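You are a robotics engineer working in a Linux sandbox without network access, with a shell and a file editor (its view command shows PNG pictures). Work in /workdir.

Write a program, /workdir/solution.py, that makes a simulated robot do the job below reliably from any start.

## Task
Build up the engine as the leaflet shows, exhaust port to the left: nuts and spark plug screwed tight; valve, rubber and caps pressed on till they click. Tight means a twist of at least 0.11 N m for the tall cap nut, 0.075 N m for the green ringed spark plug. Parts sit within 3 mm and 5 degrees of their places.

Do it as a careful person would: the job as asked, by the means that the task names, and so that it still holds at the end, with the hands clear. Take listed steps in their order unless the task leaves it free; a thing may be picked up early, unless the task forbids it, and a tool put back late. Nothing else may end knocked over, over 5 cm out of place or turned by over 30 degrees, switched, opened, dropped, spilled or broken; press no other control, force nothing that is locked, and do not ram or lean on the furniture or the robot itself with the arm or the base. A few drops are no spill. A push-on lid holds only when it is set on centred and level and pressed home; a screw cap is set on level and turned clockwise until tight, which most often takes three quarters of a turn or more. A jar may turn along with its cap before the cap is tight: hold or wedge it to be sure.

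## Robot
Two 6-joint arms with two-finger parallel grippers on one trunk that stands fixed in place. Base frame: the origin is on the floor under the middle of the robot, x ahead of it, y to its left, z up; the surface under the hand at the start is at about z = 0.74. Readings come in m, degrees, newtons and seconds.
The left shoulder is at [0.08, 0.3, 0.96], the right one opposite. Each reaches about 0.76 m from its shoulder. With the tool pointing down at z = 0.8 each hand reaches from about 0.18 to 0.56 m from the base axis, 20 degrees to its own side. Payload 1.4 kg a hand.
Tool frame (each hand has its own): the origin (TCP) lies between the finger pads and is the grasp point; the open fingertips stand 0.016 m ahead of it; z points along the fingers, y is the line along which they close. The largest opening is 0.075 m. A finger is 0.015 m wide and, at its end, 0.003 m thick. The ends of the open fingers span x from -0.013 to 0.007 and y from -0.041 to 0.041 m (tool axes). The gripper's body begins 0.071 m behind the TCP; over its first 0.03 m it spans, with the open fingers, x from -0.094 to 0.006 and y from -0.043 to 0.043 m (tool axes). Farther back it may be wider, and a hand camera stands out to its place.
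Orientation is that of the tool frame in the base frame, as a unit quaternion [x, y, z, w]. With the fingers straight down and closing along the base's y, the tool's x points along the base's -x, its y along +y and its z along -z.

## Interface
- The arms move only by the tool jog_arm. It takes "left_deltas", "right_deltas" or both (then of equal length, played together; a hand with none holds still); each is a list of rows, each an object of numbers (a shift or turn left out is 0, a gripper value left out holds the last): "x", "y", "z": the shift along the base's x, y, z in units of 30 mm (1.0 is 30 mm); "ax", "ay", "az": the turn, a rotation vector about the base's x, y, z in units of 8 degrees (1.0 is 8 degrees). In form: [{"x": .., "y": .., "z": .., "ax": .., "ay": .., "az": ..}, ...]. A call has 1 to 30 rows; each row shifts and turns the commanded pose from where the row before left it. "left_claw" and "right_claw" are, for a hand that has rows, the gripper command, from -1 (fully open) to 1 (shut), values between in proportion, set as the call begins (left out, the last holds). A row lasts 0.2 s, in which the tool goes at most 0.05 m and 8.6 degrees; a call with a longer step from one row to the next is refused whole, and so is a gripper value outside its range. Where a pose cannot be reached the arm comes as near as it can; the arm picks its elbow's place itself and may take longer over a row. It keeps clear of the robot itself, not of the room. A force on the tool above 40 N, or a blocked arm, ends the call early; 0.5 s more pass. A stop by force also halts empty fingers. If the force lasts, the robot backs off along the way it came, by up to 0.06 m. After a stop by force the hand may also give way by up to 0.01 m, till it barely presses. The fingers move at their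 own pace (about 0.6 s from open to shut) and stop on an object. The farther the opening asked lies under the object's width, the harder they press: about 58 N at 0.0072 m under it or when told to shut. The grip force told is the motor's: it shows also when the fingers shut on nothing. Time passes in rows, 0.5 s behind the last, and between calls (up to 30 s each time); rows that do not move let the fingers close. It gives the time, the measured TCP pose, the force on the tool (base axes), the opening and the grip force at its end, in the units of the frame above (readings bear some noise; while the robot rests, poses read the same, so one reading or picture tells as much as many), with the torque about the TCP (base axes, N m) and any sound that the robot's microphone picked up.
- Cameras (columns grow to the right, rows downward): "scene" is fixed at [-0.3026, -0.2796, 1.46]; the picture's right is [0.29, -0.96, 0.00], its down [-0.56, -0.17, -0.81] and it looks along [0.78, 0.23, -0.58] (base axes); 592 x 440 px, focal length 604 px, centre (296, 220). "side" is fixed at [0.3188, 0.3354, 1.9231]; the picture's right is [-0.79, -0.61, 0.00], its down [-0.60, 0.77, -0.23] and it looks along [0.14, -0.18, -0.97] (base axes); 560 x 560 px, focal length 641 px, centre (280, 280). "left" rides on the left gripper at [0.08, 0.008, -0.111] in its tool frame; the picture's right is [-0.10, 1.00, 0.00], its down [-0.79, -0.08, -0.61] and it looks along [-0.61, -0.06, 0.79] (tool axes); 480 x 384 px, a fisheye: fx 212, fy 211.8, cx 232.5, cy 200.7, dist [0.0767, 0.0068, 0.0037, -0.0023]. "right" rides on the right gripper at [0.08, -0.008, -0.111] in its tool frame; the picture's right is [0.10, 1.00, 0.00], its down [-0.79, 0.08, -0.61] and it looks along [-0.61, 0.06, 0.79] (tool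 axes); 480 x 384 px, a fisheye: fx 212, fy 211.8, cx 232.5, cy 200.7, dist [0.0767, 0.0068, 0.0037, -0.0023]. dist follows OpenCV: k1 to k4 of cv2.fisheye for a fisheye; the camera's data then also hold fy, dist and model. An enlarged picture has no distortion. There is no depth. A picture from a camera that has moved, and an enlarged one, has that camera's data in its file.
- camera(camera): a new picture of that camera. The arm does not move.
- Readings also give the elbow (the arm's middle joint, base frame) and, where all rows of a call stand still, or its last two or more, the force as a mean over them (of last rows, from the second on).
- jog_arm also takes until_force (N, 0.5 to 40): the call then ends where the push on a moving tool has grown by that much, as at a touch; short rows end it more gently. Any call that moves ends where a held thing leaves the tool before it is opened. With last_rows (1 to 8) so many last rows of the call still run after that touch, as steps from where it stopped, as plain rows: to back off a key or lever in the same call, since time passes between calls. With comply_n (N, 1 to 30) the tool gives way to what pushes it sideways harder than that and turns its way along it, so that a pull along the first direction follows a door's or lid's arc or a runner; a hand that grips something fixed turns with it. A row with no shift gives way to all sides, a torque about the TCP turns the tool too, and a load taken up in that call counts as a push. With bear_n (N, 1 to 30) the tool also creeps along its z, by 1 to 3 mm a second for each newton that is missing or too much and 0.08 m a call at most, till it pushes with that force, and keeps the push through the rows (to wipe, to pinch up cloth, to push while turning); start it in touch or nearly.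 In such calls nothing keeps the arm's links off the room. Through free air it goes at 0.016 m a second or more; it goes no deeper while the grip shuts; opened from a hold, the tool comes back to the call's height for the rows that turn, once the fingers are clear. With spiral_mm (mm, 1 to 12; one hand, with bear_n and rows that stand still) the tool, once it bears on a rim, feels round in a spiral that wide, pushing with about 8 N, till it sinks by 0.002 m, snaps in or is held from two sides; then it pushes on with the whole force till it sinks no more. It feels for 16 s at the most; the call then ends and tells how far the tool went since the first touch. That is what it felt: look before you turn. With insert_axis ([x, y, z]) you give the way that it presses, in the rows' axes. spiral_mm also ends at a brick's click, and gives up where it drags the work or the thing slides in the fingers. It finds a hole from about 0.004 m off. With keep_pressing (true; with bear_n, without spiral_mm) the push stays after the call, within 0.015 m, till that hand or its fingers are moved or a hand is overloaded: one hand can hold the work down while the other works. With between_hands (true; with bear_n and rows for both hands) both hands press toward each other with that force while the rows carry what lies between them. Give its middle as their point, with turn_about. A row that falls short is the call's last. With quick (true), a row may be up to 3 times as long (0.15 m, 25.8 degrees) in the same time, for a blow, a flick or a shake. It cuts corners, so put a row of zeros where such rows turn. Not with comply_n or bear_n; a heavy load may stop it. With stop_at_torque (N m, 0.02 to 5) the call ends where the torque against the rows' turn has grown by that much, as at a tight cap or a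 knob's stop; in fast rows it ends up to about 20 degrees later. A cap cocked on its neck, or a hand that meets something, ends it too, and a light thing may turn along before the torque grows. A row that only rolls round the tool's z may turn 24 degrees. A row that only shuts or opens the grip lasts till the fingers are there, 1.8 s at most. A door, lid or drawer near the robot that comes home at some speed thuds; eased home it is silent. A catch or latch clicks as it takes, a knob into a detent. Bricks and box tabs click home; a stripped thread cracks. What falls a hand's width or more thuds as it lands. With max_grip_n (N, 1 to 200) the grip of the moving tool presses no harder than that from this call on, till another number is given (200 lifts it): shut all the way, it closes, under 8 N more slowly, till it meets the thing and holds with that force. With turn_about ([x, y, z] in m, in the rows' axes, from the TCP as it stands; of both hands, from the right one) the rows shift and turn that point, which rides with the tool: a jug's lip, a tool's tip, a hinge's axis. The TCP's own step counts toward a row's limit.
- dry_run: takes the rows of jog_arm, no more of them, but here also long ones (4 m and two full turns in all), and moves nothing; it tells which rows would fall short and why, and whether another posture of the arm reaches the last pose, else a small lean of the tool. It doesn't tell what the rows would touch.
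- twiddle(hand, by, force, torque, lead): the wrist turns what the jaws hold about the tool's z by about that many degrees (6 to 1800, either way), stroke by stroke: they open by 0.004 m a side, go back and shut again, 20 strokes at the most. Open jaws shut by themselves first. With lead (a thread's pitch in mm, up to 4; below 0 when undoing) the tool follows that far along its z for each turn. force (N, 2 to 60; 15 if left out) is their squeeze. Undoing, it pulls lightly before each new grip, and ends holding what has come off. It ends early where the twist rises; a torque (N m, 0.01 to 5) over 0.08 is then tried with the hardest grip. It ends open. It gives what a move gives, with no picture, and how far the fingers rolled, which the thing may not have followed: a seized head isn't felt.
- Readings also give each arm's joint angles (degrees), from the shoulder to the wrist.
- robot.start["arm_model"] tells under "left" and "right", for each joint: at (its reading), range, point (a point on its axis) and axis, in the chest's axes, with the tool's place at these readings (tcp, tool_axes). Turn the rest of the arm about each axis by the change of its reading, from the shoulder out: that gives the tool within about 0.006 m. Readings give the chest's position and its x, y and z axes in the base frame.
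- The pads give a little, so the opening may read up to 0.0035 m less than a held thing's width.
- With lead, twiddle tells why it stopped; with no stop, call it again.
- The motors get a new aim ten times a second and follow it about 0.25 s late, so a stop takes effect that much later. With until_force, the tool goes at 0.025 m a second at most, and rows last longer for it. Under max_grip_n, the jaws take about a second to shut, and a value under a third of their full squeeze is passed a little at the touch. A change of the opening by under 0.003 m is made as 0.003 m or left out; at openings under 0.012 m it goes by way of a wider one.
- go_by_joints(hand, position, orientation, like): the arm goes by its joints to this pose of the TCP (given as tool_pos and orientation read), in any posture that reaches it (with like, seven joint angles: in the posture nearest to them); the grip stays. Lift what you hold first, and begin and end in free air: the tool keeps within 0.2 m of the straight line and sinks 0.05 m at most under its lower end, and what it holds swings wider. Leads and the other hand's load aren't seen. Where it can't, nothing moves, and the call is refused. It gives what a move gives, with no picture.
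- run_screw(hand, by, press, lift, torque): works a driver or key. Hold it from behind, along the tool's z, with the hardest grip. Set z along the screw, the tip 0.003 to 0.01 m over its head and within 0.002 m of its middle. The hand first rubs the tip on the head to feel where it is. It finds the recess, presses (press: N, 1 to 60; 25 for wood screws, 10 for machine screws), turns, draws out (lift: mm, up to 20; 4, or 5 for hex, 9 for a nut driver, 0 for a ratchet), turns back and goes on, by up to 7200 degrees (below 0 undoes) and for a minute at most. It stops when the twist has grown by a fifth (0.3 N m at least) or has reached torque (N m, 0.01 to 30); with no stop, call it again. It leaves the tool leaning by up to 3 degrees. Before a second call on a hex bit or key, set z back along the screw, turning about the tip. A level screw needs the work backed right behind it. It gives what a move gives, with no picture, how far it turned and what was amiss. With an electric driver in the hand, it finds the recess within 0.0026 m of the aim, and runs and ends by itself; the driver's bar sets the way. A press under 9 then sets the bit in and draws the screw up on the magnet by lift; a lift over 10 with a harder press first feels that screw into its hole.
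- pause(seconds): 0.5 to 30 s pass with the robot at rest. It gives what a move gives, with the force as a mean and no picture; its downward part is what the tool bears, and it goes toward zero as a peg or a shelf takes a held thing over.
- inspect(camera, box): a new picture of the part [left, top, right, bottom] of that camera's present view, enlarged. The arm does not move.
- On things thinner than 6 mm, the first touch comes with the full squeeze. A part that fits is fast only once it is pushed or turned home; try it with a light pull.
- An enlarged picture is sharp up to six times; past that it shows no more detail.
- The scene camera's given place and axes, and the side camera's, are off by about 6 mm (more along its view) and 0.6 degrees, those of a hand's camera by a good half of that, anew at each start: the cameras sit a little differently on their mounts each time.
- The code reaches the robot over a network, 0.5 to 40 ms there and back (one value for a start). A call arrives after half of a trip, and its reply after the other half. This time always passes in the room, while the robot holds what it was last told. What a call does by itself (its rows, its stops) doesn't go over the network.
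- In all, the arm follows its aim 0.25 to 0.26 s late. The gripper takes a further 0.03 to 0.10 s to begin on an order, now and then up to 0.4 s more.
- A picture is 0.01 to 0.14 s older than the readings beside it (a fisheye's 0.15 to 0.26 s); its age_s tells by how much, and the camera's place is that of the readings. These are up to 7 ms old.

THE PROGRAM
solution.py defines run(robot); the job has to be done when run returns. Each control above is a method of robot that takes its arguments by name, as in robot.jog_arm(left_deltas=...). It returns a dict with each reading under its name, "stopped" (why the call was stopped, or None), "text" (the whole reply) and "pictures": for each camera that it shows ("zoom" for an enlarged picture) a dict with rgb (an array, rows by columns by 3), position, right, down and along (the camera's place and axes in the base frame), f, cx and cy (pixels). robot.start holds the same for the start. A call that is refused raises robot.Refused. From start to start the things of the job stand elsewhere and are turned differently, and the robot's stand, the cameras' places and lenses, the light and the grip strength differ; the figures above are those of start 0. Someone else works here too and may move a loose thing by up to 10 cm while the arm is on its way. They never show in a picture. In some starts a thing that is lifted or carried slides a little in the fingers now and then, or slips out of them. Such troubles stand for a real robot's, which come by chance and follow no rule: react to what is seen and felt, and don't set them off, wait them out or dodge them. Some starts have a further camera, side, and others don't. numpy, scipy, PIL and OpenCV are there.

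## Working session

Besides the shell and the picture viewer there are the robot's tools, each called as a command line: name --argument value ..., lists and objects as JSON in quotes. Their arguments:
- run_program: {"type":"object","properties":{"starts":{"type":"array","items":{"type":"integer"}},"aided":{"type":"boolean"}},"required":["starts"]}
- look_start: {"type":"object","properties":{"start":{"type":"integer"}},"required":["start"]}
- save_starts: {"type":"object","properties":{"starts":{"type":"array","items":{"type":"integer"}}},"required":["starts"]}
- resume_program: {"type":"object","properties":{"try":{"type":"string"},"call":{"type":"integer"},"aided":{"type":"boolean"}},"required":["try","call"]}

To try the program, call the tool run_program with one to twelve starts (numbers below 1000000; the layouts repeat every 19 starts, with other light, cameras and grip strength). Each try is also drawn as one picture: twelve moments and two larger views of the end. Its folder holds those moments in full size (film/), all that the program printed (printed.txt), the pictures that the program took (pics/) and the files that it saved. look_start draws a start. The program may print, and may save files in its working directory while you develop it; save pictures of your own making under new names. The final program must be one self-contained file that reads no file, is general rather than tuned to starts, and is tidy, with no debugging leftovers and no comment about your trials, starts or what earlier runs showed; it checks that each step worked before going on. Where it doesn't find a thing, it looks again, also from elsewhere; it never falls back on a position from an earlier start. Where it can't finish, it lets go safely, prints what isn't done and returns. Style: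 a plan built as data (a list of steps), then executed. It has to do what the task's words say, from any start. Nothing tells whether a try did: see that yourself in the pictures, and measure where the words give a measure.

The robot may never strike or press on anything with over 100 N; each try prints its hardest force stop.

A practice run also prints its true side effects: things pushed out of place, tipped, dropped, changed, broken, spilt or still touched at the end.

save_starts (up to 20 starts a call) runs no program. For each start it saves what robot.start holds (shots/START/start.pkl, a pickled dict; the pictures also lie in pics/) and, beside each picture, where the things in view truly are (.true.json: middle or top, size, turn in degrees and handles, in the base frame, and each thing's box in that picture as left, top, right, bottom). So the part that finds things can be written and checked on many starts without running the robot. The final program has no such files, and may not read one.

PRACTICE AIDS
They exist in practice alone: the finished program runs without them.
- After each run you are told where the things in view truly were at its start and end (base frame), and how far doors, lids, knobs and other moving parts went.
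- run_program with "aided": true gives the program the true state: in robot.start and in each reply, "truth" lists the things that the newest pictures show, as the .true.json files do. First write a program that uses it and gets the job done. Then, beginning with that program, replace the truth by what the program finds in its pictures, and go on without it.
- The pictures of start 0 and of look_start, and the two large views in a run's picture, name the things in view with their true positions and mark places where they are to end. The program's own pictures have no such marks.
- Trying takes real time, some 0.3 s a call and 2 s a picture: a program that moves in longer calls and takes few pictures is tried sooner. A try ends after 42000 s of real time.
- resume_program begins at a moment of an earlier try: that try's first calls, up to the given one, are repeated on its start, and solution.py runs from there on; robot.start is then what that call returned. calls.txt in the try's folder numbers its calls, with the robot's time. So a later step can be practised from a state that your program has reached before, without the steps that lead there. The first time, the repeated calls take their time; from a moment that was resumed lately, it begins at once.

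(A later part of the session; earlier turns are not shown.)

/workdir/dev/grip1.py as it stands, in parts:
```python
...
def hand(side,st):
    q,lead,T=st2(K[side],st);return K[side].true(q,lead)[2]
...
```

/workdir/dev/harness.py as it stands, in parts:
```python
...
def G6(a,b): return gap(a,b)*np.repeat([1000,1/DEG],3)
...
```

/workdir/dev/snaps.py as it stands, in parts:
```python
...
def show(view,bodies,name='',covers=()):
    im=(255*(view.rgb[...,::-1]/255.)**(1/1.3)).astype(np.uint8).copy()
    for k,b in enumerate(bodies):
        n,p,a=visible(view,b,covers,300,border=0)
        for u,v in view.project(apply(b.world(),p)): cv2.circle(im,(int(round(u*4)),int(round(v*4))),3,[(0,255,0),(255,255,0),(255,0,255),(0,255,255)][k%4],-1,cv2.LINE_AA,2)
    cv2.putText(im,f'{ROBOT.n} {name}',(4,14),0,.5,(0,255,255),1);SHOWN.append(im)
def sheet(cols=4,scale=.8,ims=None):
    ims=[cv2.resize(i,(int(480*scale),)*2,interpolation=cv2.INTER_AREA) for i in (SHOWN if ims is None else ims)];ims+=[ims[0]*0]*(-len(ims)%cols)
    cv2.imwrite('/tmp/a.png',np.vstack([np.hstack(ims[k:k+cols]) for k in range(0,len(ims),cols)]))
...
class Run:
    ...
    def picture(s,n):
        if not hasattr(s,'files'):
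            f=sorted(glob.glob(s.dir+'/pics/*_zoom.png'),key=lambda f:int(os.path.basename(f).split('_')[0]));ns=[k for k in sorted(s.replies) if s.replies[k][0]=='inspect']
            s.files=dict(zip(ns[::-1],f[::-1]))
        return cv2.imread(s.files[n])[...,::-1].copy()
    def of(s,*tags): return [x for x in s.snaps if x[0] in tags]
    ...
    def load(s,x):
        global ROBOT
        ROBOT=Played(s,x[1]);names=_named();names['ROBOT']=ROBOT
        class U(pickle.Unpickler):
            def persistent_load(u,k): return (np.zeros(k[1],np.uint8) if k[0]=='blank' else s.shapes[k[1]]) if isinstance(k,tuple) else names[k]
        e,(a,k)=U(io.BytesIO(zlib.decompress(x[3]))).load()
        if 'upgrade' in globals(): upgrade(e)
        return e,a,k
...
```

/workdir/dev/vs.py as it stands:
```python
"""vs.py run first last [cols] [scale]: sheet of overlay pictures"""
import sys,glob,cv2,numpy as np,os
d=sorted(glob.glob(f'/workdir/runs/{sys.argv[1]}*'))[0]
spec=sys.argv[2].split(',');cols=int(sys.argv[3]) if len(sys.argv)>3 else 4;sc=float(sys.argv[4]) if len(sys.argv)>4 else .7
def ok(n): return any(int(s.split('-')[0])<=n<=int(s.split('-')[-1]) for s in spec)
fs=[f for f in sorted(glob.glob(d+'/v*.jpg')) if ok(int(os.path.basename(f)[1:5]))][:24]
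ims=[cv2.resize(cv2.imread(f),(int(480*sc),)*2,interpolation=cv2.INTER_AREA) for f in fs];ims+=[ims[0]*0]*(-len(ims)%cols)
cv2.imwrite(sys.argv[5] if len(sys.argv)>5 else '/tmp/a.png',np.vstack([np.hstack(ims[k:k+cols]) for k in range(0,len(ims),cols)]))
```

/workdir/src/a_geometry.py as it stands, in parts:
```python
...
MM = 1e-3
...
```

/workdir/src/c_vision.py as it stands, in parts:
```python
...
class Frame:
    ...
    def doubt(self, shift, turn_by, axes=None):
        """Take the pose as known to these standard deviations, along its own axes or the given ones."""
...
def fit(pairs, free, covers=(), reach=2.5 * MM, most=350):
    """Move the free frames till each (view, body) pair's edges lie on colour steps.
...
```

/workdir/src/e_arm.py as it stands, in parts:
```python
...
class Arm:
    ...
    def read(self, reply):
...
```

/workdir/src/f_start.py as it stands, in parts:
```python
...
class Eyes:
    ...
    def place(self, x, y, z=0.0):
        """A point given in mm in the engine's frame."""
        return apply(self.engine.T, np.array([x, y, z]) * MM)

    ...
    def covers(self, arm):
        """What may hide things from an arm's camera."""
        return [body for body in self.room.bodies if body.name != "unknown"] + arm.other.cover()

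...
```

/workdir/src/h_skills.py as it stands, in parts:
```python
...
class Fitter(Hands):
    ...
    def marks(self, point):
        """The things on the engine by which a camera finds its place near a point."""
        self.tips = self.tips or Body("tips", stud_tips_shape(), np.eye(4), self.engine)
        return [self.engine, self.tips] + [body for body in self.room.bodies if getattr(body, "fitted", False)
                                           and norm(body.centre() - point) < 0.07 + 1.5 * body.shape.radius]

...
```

```bash
cd /workdir; cat src/gs_survey.py; grep "^found" runs/065_start8/log.txt; sed -n 1,12p runs/065_start8/printed.txt | cut -c1-300; cat dev/snaps.py
```

```text
# ---------------------------------------------------------------- finding the things on the bench

FIXTURES = [BLOCK, BOARD, RACK, LEAFLET]
BIG_THINGS = [[BLOCK, BOARD], [BASE_GASKET], [HEAD_GASKET], [RACK], [BARREL, HEAD], [LEAFLET]]
SMALL_THINGS = [[OIL_CAP, WASHER], [PLUG_CAP], [VALVE, RUBBER, PLUG], [NUT, DOWEL]]


class Survey(Eyes):
    """Looking over the bench."""

    def __init__(self, robot):
        super().__init__(robot)
        self.eyes = []

    def things(self, *sorts):
        return [body for body in self.room.bodies if getattr(body, "kind", None) in sorts]

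    def loose(self, kind):
        return [part for part in self.things(kind) if not part.fitted]

    def nearest_arm(self, point):
        return min(self.arms, key=lambda arm: norm(arm.linkage.foot - point))

    def bench_cells(self):
        grid = np.array(list(itertools.product(np.arange(-0.54, 0.53, 0.025), np.arange(-0.25, 0.33, 0.025))))
        cells = apply(self.engine.T, level(grid, 0.01))
        return cells[(cells[:, 0] > 0.18) & (self.engine.shape.distance(level(grid, 0.014)) > 0.003)]

    def scan(self, cells, times, far=(0.33, 0.45)):
        """Pictures that show each of these points from so many sides. The camera shuns the places of earlier scans."""
        wanted, tries, sides, earlier = np.full(len(cells), times), np.zeros(len(cells)), [], self.eyes
        apart = np.linalg.norm(cells[:, None] - cells, axis=2)

        def want(eyes):
            return sum(6 * np.exp(-np.sum((eyes - eye) ** 2, 1) / 0.12 ** 2) for eye in earlier)

        for _ in range(6 * times):
            worth = wanted * (tries < times)
            if worth.sum() < max(len(cells) / 30, 1):
                return
            chosen = np.argmax((apart < 0.2) @ worth * (worth > 0))
            target = cells[chosen]
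            tries[apart[chosen] < 0.09] += 1
            arm = self.nearest_arm(target)
            arm.other.park()
            covers = self.covers(arm) + [self.room.trunk]
            if not arm.face(target, far, (45, 90), want, lambda eye: unhidden(eye, target[None], covers)[0]):
                continue
            views = [arm.picture(target, 0.3)]
            earlier.append(views[0].eye())
            way = earlier[-1] - cells
            local = apply(inv(views[0].frame.world()), cells)
            todo = (wanted > 0) & (np.linalg.norm(way, axis=1) < 0.55) & (unit(way)[:, 2] > 0.6)
            todo &= np.all(np.abs(local[:, :2]) < local[:, 2:] * [1.3, 1.0], axis=1)
            for side in sides:
                todo &= np.sum(side * unit(way), 1) < math.cos(15 * DEG)
            todo[todo] = unhidden(earlier[-1], cells[todo], covers + views[0].covers)
            todo &= past_balls(earlier[-1], cells, views[0].limbs)
            sides.append(np.zeros_like(cells))
            while todo.any() and len(views) < 9:
                gain = (apart < 0.1) @ (todo * 1.0) * todo
                if gain.max() < 6 and len(views) > 1:
                    break
                views.append(arm.picture(cells[todo & (apart[gain.argmax()] < 0.1)].mean(0), 0.11))
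                shown = todo & views[-1].inside(views[-1].project(cells), 25)
                wanted[shown] -= 1
                sides[-1][shown] = unit(way[shown])
                todo[shown], todo[gain.argmax()] = False, False
            yield from views

    def close_views(self, part, count):
        """A wide and a close picture of a part from each of so many sides; one of them shows an end of it."""
        point, radius, axis, ways = part.centre(), part.shape.radius, part.world()[:3, 2], []
        ring = point + level(np.vstack([polygon(0.7 * radius, 6), [0, 0]]), 0)

        def want(eyes):
            way = unit(eyes - point)
            return sum((5 * np.exp(-np.sum((way - old) ** 2, 1) / 0.35 ** 2) for old in ways), 3 * np.maximum(0.6 - abs(way @ axis), 0))

        for _ in range(count):
            for share, arm in itertools.product((0.8, 0.4), sorted(self.arms, key=lambda one: norm(one.linkage.foot - point))):
                covers = [body for body in self.room.bodies if body.shape.distance(apply(inv(body.world()), point[None]))[0] > 0
                          and body is not part] + [self.room.trunk]
                arm.other.park()
                if arm.face(point, (0.17 + radius, 0.3 + radius), (40, 90), want, lambda eye: unhidden(eye, ring, covers).mean() > share):
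                    yield from (arm.picture(point, 0.2), arm.picture(point, radius + 0.025))
                    ways.append(unit(apply(arm.hand.T, arm.mount[:3, 3]) - point))
                    break

    def hints(self):
        """Where things are likely to be, going by those that have been found."""
        hints = []
        for board in self.things(BOARD):
            hints += [(WASHER, board.T @ pose((x * MM, y * MM, 0.015))) for x, y in WASHER_RIBS]
            hints += [(NUT, board.T @ pose((x * MM, y * MM, 0.008))) for x, y in PEGS[:4]]
        for gasket in self.loose(BASE_GASKET) + self.loose(HEAD_GASKET):
            hints += [(RACK, pose((*gasket.T[:2, 3], TABLE), rot(Z * (heading(gasket.T[:3, 0]) + k * math.pi / 2))) @ pose(0.06 * X))
                      for k in range(4)]
        return hints

    def finder(self, views):
        for arm in self.arms:
            if arm.bench is None and any(view.arm is arm for view in views):
                arm.bench = bench_tint([view for view in views if view.arm is arm], self.bench_cells())
        return Finder(self.room, views)

    def survey(self, cells, far=(0.33, 0.45)):
        """Look over these points of the bench for all the things that are not yet known."""
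        views = list(self.scan(cells, 2, far))
        self.room.bodies = [body for body in self.room.bodies if body.name != "unknown"]
        finder = self.finder(views)
        for groups in (BIG_THINGS, SMALL_THINGS):
            for group in groups:
                wanted = [sort for sort in group for _ in range(sort.count - len(self.things(sort)))]
                if wanted:
                    finder.find(wanted, self.hints())
            if groups is BIG_THINGS:
                finder.align(self.things(*FIXTURES))

    def find_port(self, barrel, views):
        """Turn the barrel by quarter turns, till its exhaust port is where the pictures show it."""
        evidence, quarters = np.zeros(4), [turn(Z, k * math.pi / 2) for k in range(4)]
        for view in views:
            bare = Body("barrel", BARE_BARREL, barrel.T)
            covers = [bare] + [body for body in self.room.bodies if body is not barrel]
            fit([(view, bare)], [bare.doubt(2 * MM, 0.5 * DEG)], covers, reach=4 * MM)
            for k, quarter in enumerate(quarters):
                port = Body("port", PORT, bare.T @ quarter)
                match, edges = fit([(view, port)], [port.doubt(0.2 * MM, 0.1 * DEG)], covers, MM)[0]
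                evidence[k] += (match - 0.55) * edges
            trace('port', evidence)
            if evidence.max() > max(np.sort(evidence)[-2], 0) + 25:
                break
        barrel.T = barrel.T @ quarters[evidence.argmax()]

    def look_at(self, part):
        """Find a loose part anew from close by, however it lies. Gives None if it is not there."""
        further = self.close_views(part, 5)
        views = list(itertools.islice(further, 4))
        if not views:
            return part
        self.room.bodies.remove(part)
        finder = self.finder(views)
        finder.align([body for body in self.things(*FIXTURES) if norm(body.centre() - part.centre()) < 0.25])
        found = finder.find([part.kind], [(part.kind, part.T)], [part.centre()])
        if found and found[0].merit < 0.8:
            self.room.bodies.remove(found.pop())
        if found and part.kind is BARREL:
            self.find_port(found[0], itertools.islice(itertools.chain(views, further), 1, None, 2))
        for view in views[1::2]: show(view, found, 'look at')
        trace('look at', part.name, [(gap(part.T, new.T) * np.repeat([1000, 1 / DEG], 3), round(float(new.merit), 2)) for new in found])
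        return found[0] if found else None

    def search(self, kind, last):
        """Look for a part round the place where it was last known to be, and then all over the bench."""
        cells = self.bench_cells()
        nearby = [] if last is None else [(cells[np.linalg.norm((cells - last)[:, :2], axis=1) < 0.15], (0.26, 0.38))]
        for area, far in nearby + [(cells, (0.33, 0.45)), (cells, (0.26, 0.36))]:
            self.survey(area, far)
            for part in self.loose(kind):
                part = self.look_at(part)
                if part is not None:
                    return part
        raise Trouble(f"no {kind.name} is to be found")
found [('block', [332.0, 8.0, 14.0], 0, 1.18), ('board', [11.0, -155.0, 8.0], 0, 1.07), ('base gasket', [-195.0, -137.0, 15.0], 0, 1.11), ('head gasket', [-316.0, -137.0, 15.0], 0, 1.14), ('rack', [-255.0, -139.0, 7.0], 0, 0.97), ('barrel', [-232.0, -11.0, 37.0], 0, 1.14), ('head', [-364.0, 11.0, 16.0], 1, 1.11), ('leaflet', [-232.0, 271.0, 133.0], 0, 1.05), ('washer', [36.0, -182.0, 16.0], 0, 1.09), ('washer', [86.0, -183.0, 16.0], 0, 1.09), ('washer', [-14.0, -182.0, 16.0], 0, 1.08), ('washer', [-64.0, -182.0, 16.0], 0, 1.07), ('oil cap', [115.0, 54.0, 18.0], 0, 0.98), ('plug cap', [227.0, -119.0, 11.0], 89, 1.25), ('valve', [226.0, -56.0, 22.0], 0, 1.23), ('rubber', [181.0, 196.0, 14.0], 0, 1.13), ('plug', [144.0, -95.0, 10.0], 98, 0.98), ('nut', [57.0, -92.0, 7.0], 90, 1.14), ('nut', [-110.0, -114.0, 14.0], 90, 1.13), ('nut', [119.0, -214.0, 7.0], 90, 1.11), ('nut', [-48.0, -106.0, 14.0], 90, 1.1), ('dowel', [-442.0, -84.0, 8.0], 0, 1.09), ('dowel', [188.0, -182.0, 8.0], 0, 1.08)]
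CK call 496 t 590 cpu 66 trouble
END 0

"""offline access to snapshots: for s in Snaps(run).of('line_up'): e,a,k=s.load(); e.line_up(*a,**k)"""
import glob,pickle,io,zlib,sys,os
for _f in sorted(glob.glob('/workdir/src/[a-z]*_*.py')): exec(compile(open(_f).read(),_f,'exec'))
OFFLINE=True
exec(open('/workdir/dev/harness.py').read())
from mont import mont
SHOWN=[]
def show(view,bodies,name='',covers=()):
    im=(255*(view.rgb[...,::-1]/255.)**(1/1.3)).astype(np.uint8).copy()
    for k,b in enumerate(bodies):
        n,p,a=visible(view,b,covers,300,border=0)
        for u,v in view.project(apply(b.world(),p)): cv2.circle(im,(int(round(u*4)),int(round(v*4))),3,[(0,255,0),(255,255,0),(255,0,255),(0,255,255)][k%4],-1,cv2.LINE_AA,2)
    cv2.putText(im,f'{ROBOT.n} {name}',(4,14),0,.5,(0,255,255),1);SHOWN.append(im)
def sheet(cols=4,scale=.8,ims=None):
    ims=[cv2.resize(i,(int(480*scale),)*2,interpolation=cv2.INTER_AREA) for i in (SHOWN if ims is None else ims)];ims+=[ims[0]*0]*(-len(ims)%cols)
    cv2.imwrite('/tmp/a.png',np.vstack([np.hstack(ims[k:k+cols]) for k in range(0,len(ims),cols)]))
def record(*a): pass
def checkpoint(*a): pass
def _all(path):
    out=[]
    with open(path,'rb') as f:
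        while 1:
            try: out.append(pickle.load(f))
            except EOFError: return out
class Played:
    class Refused(Exception): pass
    def __init__(s,run,n): s.run,s.n=run,n
    def __getattr__(s,k):
        def call(**a):
            s.n+=1;kind,r=s.run.replies[s.n]
            if kind!=k: raise StopIteration(f'{s.n}: {kind} was called, not {k}')
            r=dict(r)
            if k=='inspect': r['pictures']={'zoom':{**r['pictures']['zoom'],'rgb':s.run.picture(s.n)}}
            return r
        return call
class Run:
    def __init__(s,name):
        s.dir=sorted(glob.glob(f'/workdir/runs/{name}' if '_' in str(name) else f'/workdir/runs/{name}_*'))[0];s.name=os.path.basename(s.dir)
        s.replies={n:(k,r) for n,k,r in _all(s.dir+'/replies.pkl')};s.snaps=_all(s.dir+'/snaps.pkl');s.shapes=[]
        for d in _all(s.dir+'/shapes.pkl'): o=Shape.__new__(Shape);o.__dict__.update(d);s.shapes.append(o)
    def picture(s,n):
        if not hasattr(s,'files'):
            f=sorted(glob.glob(s.dir+'/pics/*_zoom.png'),key=lambda f:int(os.path.basename(f).split('_')[0]));ns=[k for k in sorted(s.replies) if s.replies[k][0]=='inspect']
            s.files=dict(zip(ns[::-1],f[::-1]))
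        return cv2.imread(s.files[n])[...,::-1].copy()
    def of(s,*tags): return [x for x in s.snaps if x[0] in tags]
    def at(s,n,tag=None): return [x for x in s.snaps if x[1]<n and tag in (None,x[0])][-1]
    def load(s,x):
        global ROBOT
        ROBOT=Played(s,x[1]);names=_named();names['ROBOT']=ROBOT
        class U(pickle.Unpickler):
            def persistent_load(u,k): return (np.zeros(k[1],np.uint8) if k[0]=='blank' else s.shapes[k[1]]) if isinstance(k,tuple) else names[k]
        e,(a,k)=U(io.BytesIO(zlib.decompress(x[3]))).load()
        if 'upgrade' in globals(): upgrade(e)
        return e,a,k
    def redo(s,x):
        e,a,k=s.load(x);return e,a,getattr(e,x[0])(*a,**k)
```

```bash
cd /workdir/dev; python3 vs.py 065_start8 127-200,480-500 6 0.55
```

```text
(no output)
```

View /tmp/a.png

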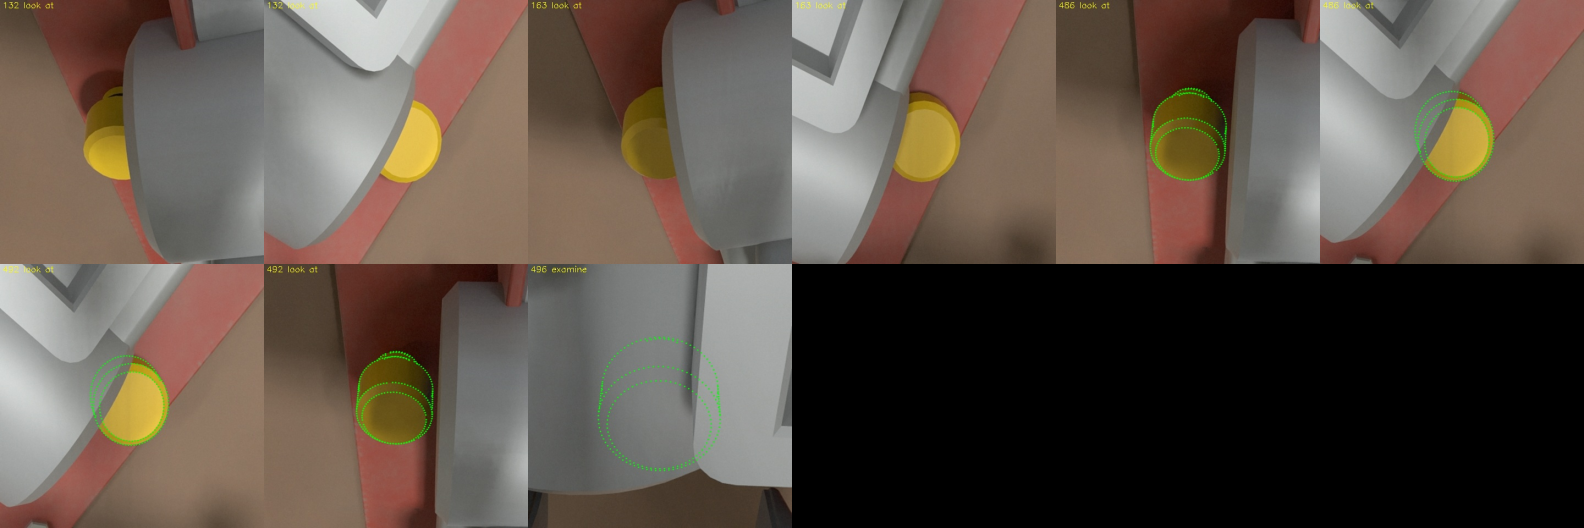

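```bash
cd /workdir/runs; for d in 065_*; do echo $d $(stat -c %y $d/pics/$(ls $d/pics | head -1) | cut -c12-19) $(stat -c %y $d/log.txt | cut -c12-19) $(ls $d/pics/*.png | wc -l) $(ls -t $d/ck* | xargs stat -c %y | cut -c12-19 | sed -n '1p;$p'); done; cd ..; cat src/g_parts.py
```

```text
065_start0 00:00:00 08:53:14 243 08:52:55 08:44:39
065_start1 00:00:00 08:56:10 323 08:55:52 08:44:39
065_start16 00:00:00 08:53:08 289 08:53:04 08:44:31
065_start3 00:00:00 08:52:40 242 08:52:21 08:44:27
065_start8 00:00:00 08:53:43 342 08:53:41 08:44:26
065_start9 00:00:00 09:09:54 560 09:09:28 08:44:25
# ---------------------------------------------------------------- the parts, and how they may be held

ANY_LEAN, ALL_ROUND, STEEP = range(-96, 102, 6), range(-176, 181, 8), range(-24, 66, 6)


def pinch(centre, across, width, reach, leans, cost=0.0):
    """Holds that close along a line through a part (mm), with the fingertips reaching so far past it.

    A lean is the tool's angle from the part's axis; above zero the hand's camera is on the low side."""
    holds = []
    for lean in leans:
        R = stance(heading(across) - math.pi / 2, lean * DEG)
        position = np.array(centre) - R @ [min(2.4 - 0.8 * reach, 0), 0, 16 - reach]
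        holds.append((pose(position * MM, R), width * MM, cost))
    return holds


def round_pinch(height, width, reach, cost=0.0, leans=ANY_LEAN):
    return pinch((0, 0, height), Y, width, reach, leans, cost)


def end_pinch(length, reach):
    """Holds on the two ends of a part that lies."""
    middle = Z * length / 2
    return [(about(middle * MM, rot(X * way * math.pi / 2)) @ T, width, cost)
            for T, width, cost in pinch(middle, Y, length, reach, [0], 0.3) for way in (1, -1)]


def disc_pinch(width, depth, leans, cost):
    """Holds on the rim of a disc, with the fingers' lowest corner so deep under its lower face (mm)."""
    holds = []
    for lean in leans:
        R = stance(0.0, lean * DEG)
        corner = np.array([FINGER_EDGE * np.clip(lean / 15, -1, 1), 0, 16])
        position = -R @ corner
        position[2] = -depth - (np.array([(x, 0, 16) for x in (FINGER_EDGE, -FINGER_EDGE)]) @ R[2]).min()
        holds.append((pose(position * MM, R), width * MM, cost))
    return holds


def fin_pinch(x, end):
    """Holds on the end of one of the head's fins, which stands at this x and reaches to this y (mm)."""
    return [(shifted(turn(Z, math.pi / 2) @ T, np.array([x, overlap - end, 0]) * MM), width, cost)
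            for overlap, height, cost in ((11, 13.5, 0), (7, 13.5, 0.8), (11, 17, 1))
            for T, width, _ in disc_pinch(3, -height, range(30, 66, 3), 0)]


def wall_pinch(bore, outside, top, depth, sides, leans):
    """Holds with one finger in a bore and one outside, their lowest corner so deep under the top (mm)."""
    holds = []
    blade = np.vstack([[(FINGER_EDGE, 0, -59), (FINGER_EDGE, 0, 16)], np.c_[FINGER[:, 1], 0 * FINGER[:, 1], FINGER[:, 0]]])
    for side, way, lean in itertools.product(sides, (1, -1), leans):
        out = compass(side * DEG)
        R = stance(heading(way * out) - math.pi / 2, lean * DEG)
        along, z = blade @ R.T @ np.cross(out, Z), blade @ R[2]
        low = z.argmin()
        rim = z[low] + depth
        ends = [np.interp(rim, z[part], along[part]) for part in (slice(low, None, -1), slice(low, None))]
        inner = math.sqrt(bore ** 2 - ((ends[0] - ends[1]) / 2) ** 2)
        position = out * (inner + outside) / 2 - np.cross(out, Z) * np.mean(ends) + Z * (top - rim)
        holds.append((pose(position * MM, R), (outside - inner) * MM, abs(lean - 20) / 60))
    return holds


def gasket_pinch(bore, outside):
    """Holds on the wall of a gasket: deep ones for the rack, and shallow ones in case it lies on the bare bench."""
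    shallow = wall_pinch(bore, outside, 0.75, 0, [0], range(-12, 40, 6))
    return wall_pinch(bore, outside, 0.75, 5.5, [0], STEEP) + [(T, width, 12 + cost) for T, width, cost in shallow]


def tipped(shape, tilt, spin=0.0):
    """The pose of a shape that is spun, then tipped over by so many degrees, and set down on the origin."""
    R = rot(Y * tilt * DEG) @ rot(Z * spin * DEG)
    return pose([*-(R @ shape.middle)[:2], -(shape.corners @ R[2]).min()], R)


MARGINS = (7 * MM, 4.5 * MM, 3 * MM)


class Sort:
    """A sort of thing: its shape, how many turns about z leave it the same (0 if round), and its colours.

    It may lie in each of its rests (tilt and spin), or lean on something at one of its slants. With a lift,
    it may lie that much higher, on something that it hides. After each of its twin turns it looks much the same."""

    def __init__(self, name, shape, order, hues, count=1, rests=((0, 0),), slants=(), lift=0.0, twins=()):
        self.name, self.shape, self.order, self.hues, self.count, self.lift = name, shape, order, hues, count, lift
        self.rests = [tipped(shape, *rest) for rest in rests]
        self.twins = [about(shape.middle * Z, rot(np.array(twin) * DEG)) for twin in twins]
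        self.slants = [tipped(shape, tilt, 30) for tilt in slants]

    def turned(self, rest, step):
        order = self.order if abs(rest[2, 2]) > 0.99 else 1
        return [turn(Z, yaw) @ rest for yaw in (np.arange(0, 2 * math.pi / order - 0.01, step) if order else [0.0])]


class Kind(Sort):
    """A sort of part. Its frame has z up as it sits in the engine, and the origin at its lower end.

    Its drags are holds that serve only to slide it over the bench."""

    def __init__(self, name, shape, order, hues, holds, grip, weight=0.0, drags=(), **more):
        super().__init__(name, shape, order, hues, **more)
        self.grip, self.weight = grip, weight
        self.spins = poses_of(np.zeros(3), turns(2, np.arange(order or 24) * 2 * math.pi / (order or 24)))
        self.holds, self.widths, self.costs = (np.array(column) for column in zip(*holds, *drags))
        self.drags = np.arange(len(self.holds)) >= len(holds)
        balls = hand_balls(self.widths.min() + 2 * MARGINS[-1])
        ways = np.array([rot(X * a) @ (x, 0, z) for a in (-0.5, -0.1, 0.1, 0.5) for x, z in polygon(1.0, 72)])
        self.extremes = balls[np.unique((ways @ balls[:, :3].T + balls[:, 3]).argmax(1))]


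GREY, YELLOW, WOOD = ["grey"], ["yellow", "wood"], ["wood"]
SLANTS = (66, 78, 102, 114, 126)
QUARTERS, FLIP = [90 * Z, 180 * Z, 270 * Z], [180 * X]

BLOCK = Sort("block", block_shape(), 1, WOOD, twins=QUARTERS)
BOARD = Sort("board", board_shape(), 1, WOOD, twins=[180 * Z])
RACK = Sort("rack", rack_shape(), 2, WOOD)
LEAFLET = Sort("leaflet", leaflet_shape(), 1, GREY)

OIL_CAP = Kind("oil cap", oil_cap_shape(), 0, YELLOW, round_pinch(17, 26, 5, 0, ALL_ROUND) + end_pinch(24.2, 3), 40,
               rests=[(0, 0), (180, 0), (90, 0)], slants=(60,), twins=FLIP)
VALVE = Kind("valve", valve_shape(), 2, GREY,
             pinch((0, 0, 30.5), Y, 48, 4, ANY_LEAN) + pinch((0, 0, 30.5), X, 44, 4, ANY_LEAN, 0.3)
             + [hold for a in range(0, 180, 15) for hold in pinch((0, 0, 41), compass(a * DEG), 26, 3, STEEP, 0.5)],
             40, rests=[(0, 0), (52.4, 0), (72.9, 90), (180, 0)], twins=[90 * Z])
RUBBER = Kind("rubber", rubber_shape(), 0, GREY, round_pinch(21, 36.7, 7) + round_pinch(15, 36.7, 3, 0.5, ALL_ROUND), 30,
              rests=[(0, 0), (180, 0), (90, 0)], twins=FLIP)
DOWEL = Kind("dowel", dowel_shape(), 0, GREY, round_pinch(10.5, 10, 4.5) + round_pinch(10, 10, 2, 0.6, ALL_ROUND)
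             + end_pinch(16, 2), 40,
             count=2, rests=[(0, 0), (90, 0)])
BASE_GASKET = Kind("base gasket", gasket_shape(86, 26.6, 5.4, "green"), 4, ["green"],
                   gasket_pinch(26.6, 43), 20, lift=0.014)
BARREL = Kind("barrel", barrel_shape(True), 1, GREY, wall_pinch(21.2, 47, 74, 13, [0, 90, 180, 270], STEEP), 200, 6.3,
              twins=QUARTERS)
HEAD_GASKET = Kind("head gasket", gasket_shape(80, 22, 4, "copper"), 4, ["copper"],
                   gasket_pinch(22, 40), 20, lift=0.014)
HEAD = Kind("head", head_shape(), 2, GREY, pinch((0, 0, 27), X, 33.2, 9, STEEP), 200, 3.0, twins=[90 * Z],
            drags=fin_pinch(0, 46) + fin_pinch(43, 40) + fin_pinch(-43, 40))
WASHER = Kind("washer", washer_shape(), 0, YELLOW, disc_pinch(16, 3.5, STEEP, 0) + disc_pinch(16, 1.5, STEEP, 0.4)
              + disc_pinch(16, -0.4, STEEP, 1.2), 40, count=4)
NUT = Kind("nut", nut_shape(), 0, GREY, round_pinch(19, 15, 3) + round_pinch(13, 15, 2.5, 0.5, ALL_ROUND)
           + round_pinch(6, 15, 2.5, 0.8, ALL_ROUND) + end_pinch(26, 2), 40,
           count=4, rests=[(0, 0), (90, 30)], slants=SLANTS, twins=FLIP)
PLUG = Kind("plug", plug_shape(), 0, GREY, round_pinch(46, 12, 4) + round_pinch(56, 12, 3, 0.6, ALL_ROUND)
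            + round_pinch(24.5, 23, 3, 0.6, ALL_ROUND), 200,
            rests=[(90, 30), (98, 30)], slants=(0, 20, 40, *SLANTS))
PLUG_CAP = Kind("plug cap", plug_cap_shape(), 0, ["scarlet", "red"], round_pinch(27, 21, 5) + round_pinch(18, 21, 3, 0.5, ALL_ROUND)
                + end_pinch(46, 3), 40,
                rests=[(0, 0), (90, 0)], slants=SLANTS, twins=FLIP)

BARE_BARREL, PORT = barrel_shape(False), port_shape(Shape(1.5))

Thread = collections.namedtuple("Thread", "height opening grip twist")
THREADS = {NUT: Thread(22, 0.024, 22, 0.11), PLUG: Thread(48, 0.024, 30, 0.075)}
PRESS_OPENINGS = {VALVE: 0.019, RUBBER: 0.028}
STRADDLE = 0.016
ATTEMPTS = 6


class Part(Body):
    fuzz = 0.8

    def __init__(self, kind, T):
        super().__init__(kind.name, kind.shape, T)
        self.kind, self.fitted, self.shunned = kind, False, 0.0

    def place(self, T):
        self.T = T.copy() if self.parent is None else inv(self.parent.world()) @ T

    def over(self, T):
        """A pose for it, but spun as it is now if it is round."""
        return T if self.kind.order else pose(T[:3, 3], swing(self.world()[:3, 2], T[:3, 2]) @ self.world()[:3, :3])

    def spun_to(self, T):
        """Its pose in its parent's frame, but spun like another such pose if it is round."""
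        return self.T if self.kind.order else pose(self.T[:3, 3], swing(T[:3, 2], self.T[:3, 2]) @ T[:3, :3])

    def spun(self, motions):
        """These motions, and for a six-sided part also those that spin it."""
        T = self.world()
        spins = (0, 15, 30, 45) if self.kind in (NUT, PLUG) else (0,)
        return [motion @ about(T[:3, 3], rot(T[:3, 2] * a * DEG)) for motion in motions for a in spins]

    def hand_over(self, parent):
        self.T = self.world() if parent is None else inv(parent.world()) @ self.world()
        self.parent = parent


# ---------------------------------------------------------------- planning a move

HOVER = 0.035
REGRASP_COST = 2.5


def exit_way(T):
    """The most upward way in the plane of the fingers."""
    return unit(Z - T[..., 2:3, 1] * T[..., :3, 1])


def strain(q, room):
    """How awkward these postures are."""
    cost = 2 * np.exp(-np.maximum(room, 0) / (8 * DEG)) + 0.1 * (q[:, 5] / 1.5) ** 2 + 0.15 * (q[:, 4] - math.pi / 2) ** 2
    return np.where(room > 2 * DEG, cost, np.inf)


def skews_by(yaws, rolls):
    return np.array([about(0.012 * Z, rot(np.array([a, 0, b]) * DEG)) for a in yaws for b in rolls])


STRAIGHT, ASKEW = skews_by([0], [0]), skews_by(range(-45, 46, 15), range(-30, 31, 15))


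class Station:
    """The ways in which one arm can hold a part at one pose, and what each costs.

    With skews, the fingers may close askew, so that the part has to turn to them. If the arm has the part
    already, that hold is the only one."""

    def __init__(self, arm, part, T, rise=HOVER, taking=True, extra=None, skews=STRAIGHT, dragging=False):
        self.arm, self.part, self.kind, self.T, self.taking = arm, part, part.kind, T, taking
        kind = part.kind
        holds, self.widths, self.leeway = kind.holds, kind.widths, 0.0
        costs = np.where(kind.drags == dragging, kind.costs + part.shunned, np.inf)
        if arm.load is part:
            holds, self.widths, costs, self.leeway = inv(part.T)[None], [arm.opening + MM], np.zeros(1), 1.5 * MM
        self.poses = (T @ kind.spins[:, None] @ holds[:, None, None] @ skews).reshape(len(holds), -1, 4, 4)
        self.skews = np.tile(skews, (len(kind.spins), 1, 1))
        self.askew = np.linalg.norm(rotvec(self.skews[:, :3, :3]), axis=1)
        self.rise = rise * exit_way(self.poses)
        self.costs, self.openings = np.full(self.poses.shape[:2], np.inf), np.zeros(self.poses.shape[:2])
        low = (self.poses[..., 2, :3] @ kind.extremes[:, :3].T - kind.extremes[:, 3]).min(-1)
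        low += self.poses[..., 2, 3] - TABLE + self.leeway
        able = (low > 0) & (np.abs(self.poses[..., 2, 1]) < 0.66) & (costs[:, None] < np.inf)
        poses = self.poses[able]
        q, room = arm.linkage.readings(poses)
        room = np.minimum(room, arm.linkage.readings(poses_of(poses[:, :3, 3] + self.rise[able], poses[:, :3, :3]))[1])
        self.costs[able] = (strain(q, room) + np.exp(-low[able] / (1.5 * MM)) + 6 * poses[:, 2, 1] ** 2
                            + (0 if extra is None else extra(arm, poses)))
        self.costs += costs[:, None] / 2 + self.askew / (12 * DEG)

    def screen(self):
        """Rule out at once the holds in which the hand is plainly inside something."""
        for hold, width in enumerate(self.widths):
            able = np.flatnonzero(np.isfinite(self.costs[hold]))
            balls = hand_balls(width + 2 * MARGINS[-1])
            balls = carried(self.poses[hold, able], np.vstack([balls[:-len(PALM_BALLS):5], balls[-len(PALM_BALLS):]]))
            self.costs[hold, able[self.arm.room.touching(balls, [self.part])]] = np.inf
        return self

    def check(self, hold, spin):
        """Add what the things round about cost."""
        T, best, askew = self.poses[hold, spin], np.inf, self.askew[spin] > 0
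        path = self.arm.linkage.readings(np.array([shifted(T, k * self.rise[hold, spin]) for k in (0, 0.3, 1)]))[0]
        shut = min(self.arm.room.clearance(carried(T, hand_balls(self.widths[hold])), [self.part], table=False),
                   self.arm.apart(path, FOLDED) - 0.005)
        for margin in (11 * MM,) * int(askew) + MARGINS if self.taking else MARGINS[-1:]:
            opening = min(self.widths[hold] + 2 * margin, MOST_OPEN)
            balls = carried(T, hand_balls(opening))
            least = min(shut, self.arm.clearance(path, opening, [] if askew else [self.part], table=False)) + self.leeway
            if least > 0 and (balls[:, 2] - balls[:, 3]).min() + self.leeway > TABLE:
                cost = 2 * math.exp(-least / (2.5 * MM)) + self.taking * max(MARGINS[0] - margin, 0) * 120
                if cost < best:
                    best, self.openings[hold, spin] = cost, opening
            if least > 6 * MM or least < -9 * MM:
                break
        self.costs[hold, spin] += best
        self.openings[hold, spin] = max(self.openings[hold, spin], MM)

    def confirm(self, hold):
        """Check the best spin for a hold against the things round about. Tells whether it already was."""
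        spin = int(self.costs[hold].argmin())
        known = self.openings[hold, spin] > 0
        if not known:
            self.check(hold, spin)
        return known

    def best(self):
        """How the part that the arm has is best spun here; None if it cannot be brought here."""
        while self.costs.min() < np.inf:
            if self.confirm(0):
                return self.kind.spins[self.costs.argmin()]
        return None


def best_touch(arms, poses, costs, opening, skip, rise=HOVER):
    """The arm and the pose, out of these, that are the best for reaching something with the empty hand."""
    options = []
    for arm in arms:
        q, room = arm.linkage.readings(poses)
        above, more = arm.linkage.readings(poses_of(poses[:, :3, 3] + rise * exit_way(poses), poses[:, :3, :3]))
        cost = costs + strain(q, np.minimum(room, more))
        options += [(cost[k], arm, poses[k], np.linspace(q[k], above[k], 3)) for k in np.flatnonzero(cost < np.inf)]
    best = np.inf, None, None
    for cost, arm, T, path in sorted(options, key=lambda option: option[0]):
        if cost > best[0]:
            break
        least = arm.clearance(path, opening, skip)
        if least > 0.3 * MM and cost + 2 * math.exp(-least / (2.5 * MM)) < best[0]:
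            best = cost + 2 * math.exp(-least / (2.5 * MM)), arm, T
    return best[1:]


class Move:
    """One arm's way to take a part at one station and to put it down at another."""

    def __init__(self, source, target, hold):
        self.arm, self.final, self.hold, self.width = source.arm, not target.taking, hold, source.widths[hold]
        first, second = (int(station.costs[hold].argmin()) for station in (source, target))
        self.grasp, self.skew = inv(source.T) @ source.poses[hold, first], source.skews[first]
        self.opening, self.drag = source.openings[hold, first], source.kind.drags[hold]
        self.goal = target.poses[hold, second] @ inv(self.grasp @ inv(self.skew))


def free_spots(room, arms, part):
    """Places where a part may be put down: some for each arm, and some for both. Gaskets go on their rack."""
    racks = [body for body in room.bodies if part.kind.lift and getattr(body, "kind", None) is RACK]
    others = [body for body in room.bodies if body is not part and body not in racks]
    spots = [apply(rack.T, (x, 0, part.kind.lift)) for rack in racks for x in np.linspace(-0.075, 0.075, 7)]
    spots = [(spot, min(body.shape.gap(apply(inv(body.world()), spot[None]), np.zeros(1)) for body in others) - 0.05) for spot in spots]
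    if any(free > 0 for _, free in spots):
        return [(spot, free) for spot, free in spots if free > 0]
    grid = np.array(list(itertools.product(*(np.arange(a + 0.04, b - 0.04, 0.012) for a, b in zip(*BENCH)))))
    points = apply(room.engine.T, level(grid, 0))
    free = np.min([points @ wall[:3] + wall[3] for wall in room.walls] + [grid[:, 1] - BENCH[0][1] - 0.01], axis=0)
    for body in room.bodies:
        if body is not part:
            hull = ConvexHull(apply(body.world(), body.shape.corners)[:, :2]).equations
            free = np.minimum(free, (points[:, :2] @ hull[:, :2].T + hull[:, 2]).max(1))
    free -= part.shape.radius * 0.8
    reaches = [np.linalg.norm((points - arm.linkage.foot)[:, :2], axis=1) for arm in arms]
    unfit, spots = (free < 0.006) | (points[:, 0] < 0.2 + part.shape.radius), []
    for reach in [np.max(reaches, 0), *reaches] * 5:
        worth = np.where(unfit | (reach > 0.66), -np.inf, np.minimum(free, 0.04) / 0.04 - ((reach - 0.42) / 0.17) ** 2)
        if worth.max() > -np.inf:
            spots.append((points[worth.argmax()], free[worth.argmax()]))
            unfit |= np.linalg.norm(points - spots[-1][0], axis=1) < 0.045
    return spots


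def stopovers(room, arms, part):
    """Poses in which a part may rest between two holds, each with its cost."""
    for spot, free in free_spots(room, arms, part):
        for rest in part.kind.rests:
            for T in part.kind.turned(rest, 30 * DEG):
                yield shifted(T, spot), REGRASP_COST + 2 * math.exp(-free / 0.015)


def way_down(arm):
    """The pose in which an arm best sets its load on the bench, however it holds it."""
    part, balls, options = arm.load, hand_balls(arm.opening + 2 * MARGINS[-1]), []
    ups = np.vstack([(rest @ part.kind.spins)[:, 2, :3] for rest in part.kind.rests])
    for spot, free in free_spots(arm.room, [arm], part)[:6]:
        yaw, pitch, roll = (a.ravel() * DEG for a in np.meshgrid(range(-90, 91, 30), range(-30, 91, 8), range(-180, 180, 15)))
        T = poses_of(np.zeros(3), stance(heading(spot - arm.linkage.foot) + yaw, pitch, roll))
        load = T @ part.T
        lowest = (load[:, 2, :3] @ part.shape.corners.T).min(1) + load[:, 2, 3]
        fall = np.maximum(lowest - (T[:, 2, :3] @ balls[:, :3].T - balls[:, 3]).min(1), 0)
        T[:, :3, 3] = spot - (load @ np.r_[part.shape.middle, 1])[:, :3] * [1, 1, 0] + np.outer(fall - lowest, Z)
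        tilt = np.arccos(np.minimum(load[:, 2, :3] @ ups.T, 1).max(1))
        cost = strain(*arm.linkage.readings(T)) + tilt / (8 * DEG) + fall / (3 * MM) + 2 * math.exp(-free / 0.015)
        options += [(cost[k], T[k]) for k in np.argsort(cost)[:60] if cost[k] < np.inf]
    for _, T in sorted(options, key=lambda option: option[0]):
        path, room = arm.linkage.readings(np.array([T, shifted(T, HOVER * Z)]))
        if room.min() > 2 * DEG and arm.clearance(path, arm.opening + 0.012, [part], table=False) > 2 * MM:
            return T @ part.T
    raise Trouble(f"there is no room to put the {part.name} down")


def cheapest_way(stations, tolls, goals, most):
    """The cheapest chain of moves from the first station of an arm to its goal, and its cost."""
    costs = np.array([[station.costs.min(1) for station in row] for row in stations])
    while True:
        rested, layers, ends = np.r_[0, np.full(len(tolls) - 1, np.inf)], [], []
        for _ in range(most):
            taken = rested[:, None] + costs
            put = (taken.min(1)[:, None] + costs).transpose(1, 0, 2).reshape(len(tolls), -1)
            ends.append(taken.min(1) + [goal.costs.min(1) for goal in goals])
            layers.append((taken.argmin(1), put.argmin(1)))
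            rested = put.min(1) + tolls
        if np.min(ends) == np.inf:
            return [], np.inf
        last, side, hold = np.unravel_index(np.argmin(ends), np.shape(ends))
        target, chain, sure = goals[side], [], True
        for layer in range(last, -1, -1):
            node = layers[layer][0][side, hold]
            chain.insert(0, (stations[side][node], target, hold))
            sure &= stations[side][node].confirm(hold) & target.confirm(hold)
            costs[side, node, hold] = stations[side][node].costs[hold].min()
            if target in stations[side]:
                costs[side, stations[side].index(target), hold] = target.costs[hold].min()
            if layer:
                side, hold = divmod(layers[layer - 1][1][node], costs.shape[2])
                target = stations[side][node]
        if sure:
            return [Move(*link) for link in chain], float(np.min(ends))


def plan_moves(arms, part, goals):
    """The moves that bring a part to a goal: at once if that is easy, else by putting it down on the way."""
    stations = [[Station(arm, part, part.T).screen()] for arm in arms]
    moves, cost = cheapest_way(stations, [np.inf], goals, 1)
    if cost > REGRASP_COST + 1.5:
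        stops = list(stopovers(arms[0].room, arms, part))
        tolls = [np.inf] + [toll for _, toll in stops]
        for arm, row in zip(arms, stations):
            row += [Station(arm, part, T) for T, _ in stops]
        moves, cost = cheapest_way(stations, tolls, goals, 4)
        if cost > 2 * REGRASP_COST + 3 and not part.kind.lift:
            for arm, row in zip(arms, stations):
                row[0] = Station(arm, part, part.T, skews=ASKEW).screen()
            moves, cost = cheapest_way(stations, tolls, goals, 4)
    return moves, cost


def plan_drag(arm, part):
    """The move by which an arm takes hold of a part to slide it, or None."""
    station = Station(arm, part, part.T, skews=skews_by(range(-42, 43, 7), range(-49, 50, 7)), dragging=True).screen()
    while station.costs.min() < np.inf:
        hold = int(station.costs.min(1).argmin())
        if station.confirm(hold):
            return Move(station, station, hold)
    return None


def way_nearer(arm, part):
    """The motions that slide a part, which the hand has hold of, to an easy reach with its y towards the shoulder."""
    centre, shares, options = part.centre(), np.linspace(0, 1, 7)[1:], []
    rim = np.c_[level(np.vstack([polygon(0.05, 12), [0, 0]]), -0.002), np.full(13, 0.013)]
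    for length, way in itertools.product(np.arange(0.03, 0.26, 0.02), level(polygon(1.0, 36), 0)):
        out = centre + length * way - arm.linkage.foot
        balls = rim + np.c_[centre + length * np.outer(np.linspace(0.2, 1, 9), way), np.zeros(9)][:, None]
        free = arm.room.clearance(balls, [part], table=False) if norm(out[:2]) < 0.72 else -1
        for twist in np.arange(-90, 91, 10) * DEG if free > 0 else ():
            askew = wrap(heading(part.T[:3, 1]) + twist - heading(out), math.pi)
            cost = ((norm(out[:2]) - 0.52) / 0.07) ** 2 + (askew / 0.5) ** 2 + twist ** 2 + 4 * length
            options.append((cost + 3 * math.exp(-free / 0.012), length * way, twist))
    for _, shift, twist in sorted(options, key=lambda option: option[0]):
        motions = np.array([shifted(about(centre, rot(Z * twist * share)), shift * share) for share in shares])
        path, room = arm.postures(motions @ arm.hand.T)
        if room[0] > 0 and room[1:].min() > 4 * DEG and arm.clearance(path[1:], 0.02, [part], table=False) > 2 * MM:
            return motions
    raise Trouble(f"there is no room to slide the {part.name}")


def plan_aside(arms, part):
    """The move that takes a part to a free spot, or None."""
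    stations = [[Station(arm, part, part.T).screen()] for arm in arms]
    ways = [(toll, *cheapest_way(stations, [np.inf], [Station(arm, part, T) for arm in arms], 1))
            for T, toll in stopovers(arms[0].room, arms, part) if norm(T[:3, 3] - part.T[:3, 3]) > 0.06]
    moves = min(ways, key=lambda way: way[0] + way[2], default=(0, [], 0))[1]
    return moves[0] if moves else None
```

```bash
cd /workdir; cat src/f_start.py | sed -n 1,60p; cd dev; cat > /tmp/t1.py <<'E'
exec(open('snaps.py').read())
R=Run('065_start16')
for x in R.of('orient')[:2]+R.of('orient')[2:3]:
    e,a,k=R.load(x);arm,point=a
    view = arm.picture((point + e.place(30, 0, 70)) / 2, 0.11)
    show(view,e.marks(point),'before',e.covers(arm))
    arm.hand.doubt(0.003, 0.01)
    print(fit([(view, body) for body in e.marks(point)], [arm.hand], e.covers(arm), reach=6 * MM),G6(arm.hand.prior, arm.hand.T),np.sqrt(np.diag(arm.hand.spread))[:3]*1000)
    show(view,e.marks(point),'after',e.covers(arm))
sheet(4,.9)
E
python3 /tmp/t1.py
```

```text
# ---------------------------------------------------------------- getting one's bearings

def tint(rgb):
    """Redness, yellowness and brightness, all as logarithms."""
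    r, g, b = np.moveaxis(np.log(np.asarray(rgb, np.float32) + 8), -1, 0)
    return np.stack([r - g, g - b, (r + g + b) / 3], -1)


def lock(view, engine, frame, covers=(), turn_by=8, reach=24):
    """Find a badly known frame that carries the camera by the engine's edges. Gives the match."""
    start, results = frame.T.copy(), []
    ray = unit(engine.centre() - view.eye())
    motions = [about(view.eye(), rot(ray * a * DEG)) for a in range(-turn_by, turn_by + 1, 2)]
    for _, motion, glance in guesses(view, engine, covers, motions, reach, 5, keep=2):
        frame.T = start.copy()
        move_frame(frame, inv(glance @ motion))
        fit([(view, engine)], [frame], covers, reach=12 * MM)
        match, count = fit([(view, engine)], [frame], covers, 5 * MM)[0]
        results.append((match * min(count / 150, 1), frame.T.copy(), frame.spread))
    match, frame.T, frame.spread = max(results, key=lambda result: result[0])
    return match


def spot_engine(view):
    """The engine, found by its red plate, and how well it matches."""
    cell = 4 * MM
    grid = np.stack(np.broadcast_arrays(np.arange(0.15, 0.95, cell)[None], np.arange(-0.7, 0.7, cell)[:, None], TABLE), -1)
    colour = tint(cv2.remap(view.soft, view.project(grid).astype(np.float32), None, cv2.INTER_LINEAR))
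    red = ((colour[..., 0] > 0.5) & (colour[..., 1] < 0.5 * colour[..., 0])).astype(np.uint8)
    red = cv2.morphologyEx(red, cv2.MORPH_OPEN, np.ones((2, 2), np.uint8))
    blobs = cv2.connectedComponents(cv2.dilate(red, np.ones((9, 9), np.uint8)))[1] * red
    sizes = np.bincount(blobs.ravel(), minlength=2)
    best, shape = (None, 0.0), engine_shape()
    for number in 1 + np.argsort(-sizes[1:])[:3]:
        if sizes[number] < 100:
            break
        points = grid[blobs == number]
        middle = (points.min(0) + points.max(0)) / 2
        tries = []
        for yaw in np.arange(-200, 21, 5) * DEG:
            body = Body("engine", shape, pose(middle - 0.055 * compass(yaw), rot(Z * yaw)))
            tries.append(guesses(view, body, [], [np.eye(4)], 16, 4)[0] + (body,))
        for _, _, glance, body in sorted(tries, key=lambda item: -item[0])[:3]:
            body.T[:3, 3] = view.on_level(view.project(apply(glance, body.T[:3, 3])), TABLE)
            start = body.doubt((0.05, 0.05, 0.02), (0.05, 0.05, 0.2)).T.copy()
            fit([(view, body)], [body], reach=15 * MM)
            match, count = fit([(view, body)], [body], reach=7 * MM)[0]
            if match * min(count / 150, 1) > best[1] and norm(body.T[:3, 3] - start[:3, 3]) < 0.08:
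                best = body, match * min(count / 150, 1)
        if best[1] > 0.6:
            break
    return best


def find_mount(arm):
    """Find how the camera sits on the hand from the look of the fingers."""
    camera, pairs, results = Frame(arm.mount).doubt(4 * MM, 0.3 * DEG), [], []
    for opening in (0.07, 0.03):
        arm.jaws(opening, rows=3)
        view = arm.picture(apply(arm.hand.T, [0, 0, -0.015]), 0.075)Traceback (most recent call last):
  File "/tmp/t1.py", line 1, in <module>
    exec(open('snaps.py').read())
    ~~~~^^^^^^^^^^^^^^^^^^^^^^^^^
  File "<string>", line 6, in <module>
ModuleNotFoundError: No module named 'mont'
```

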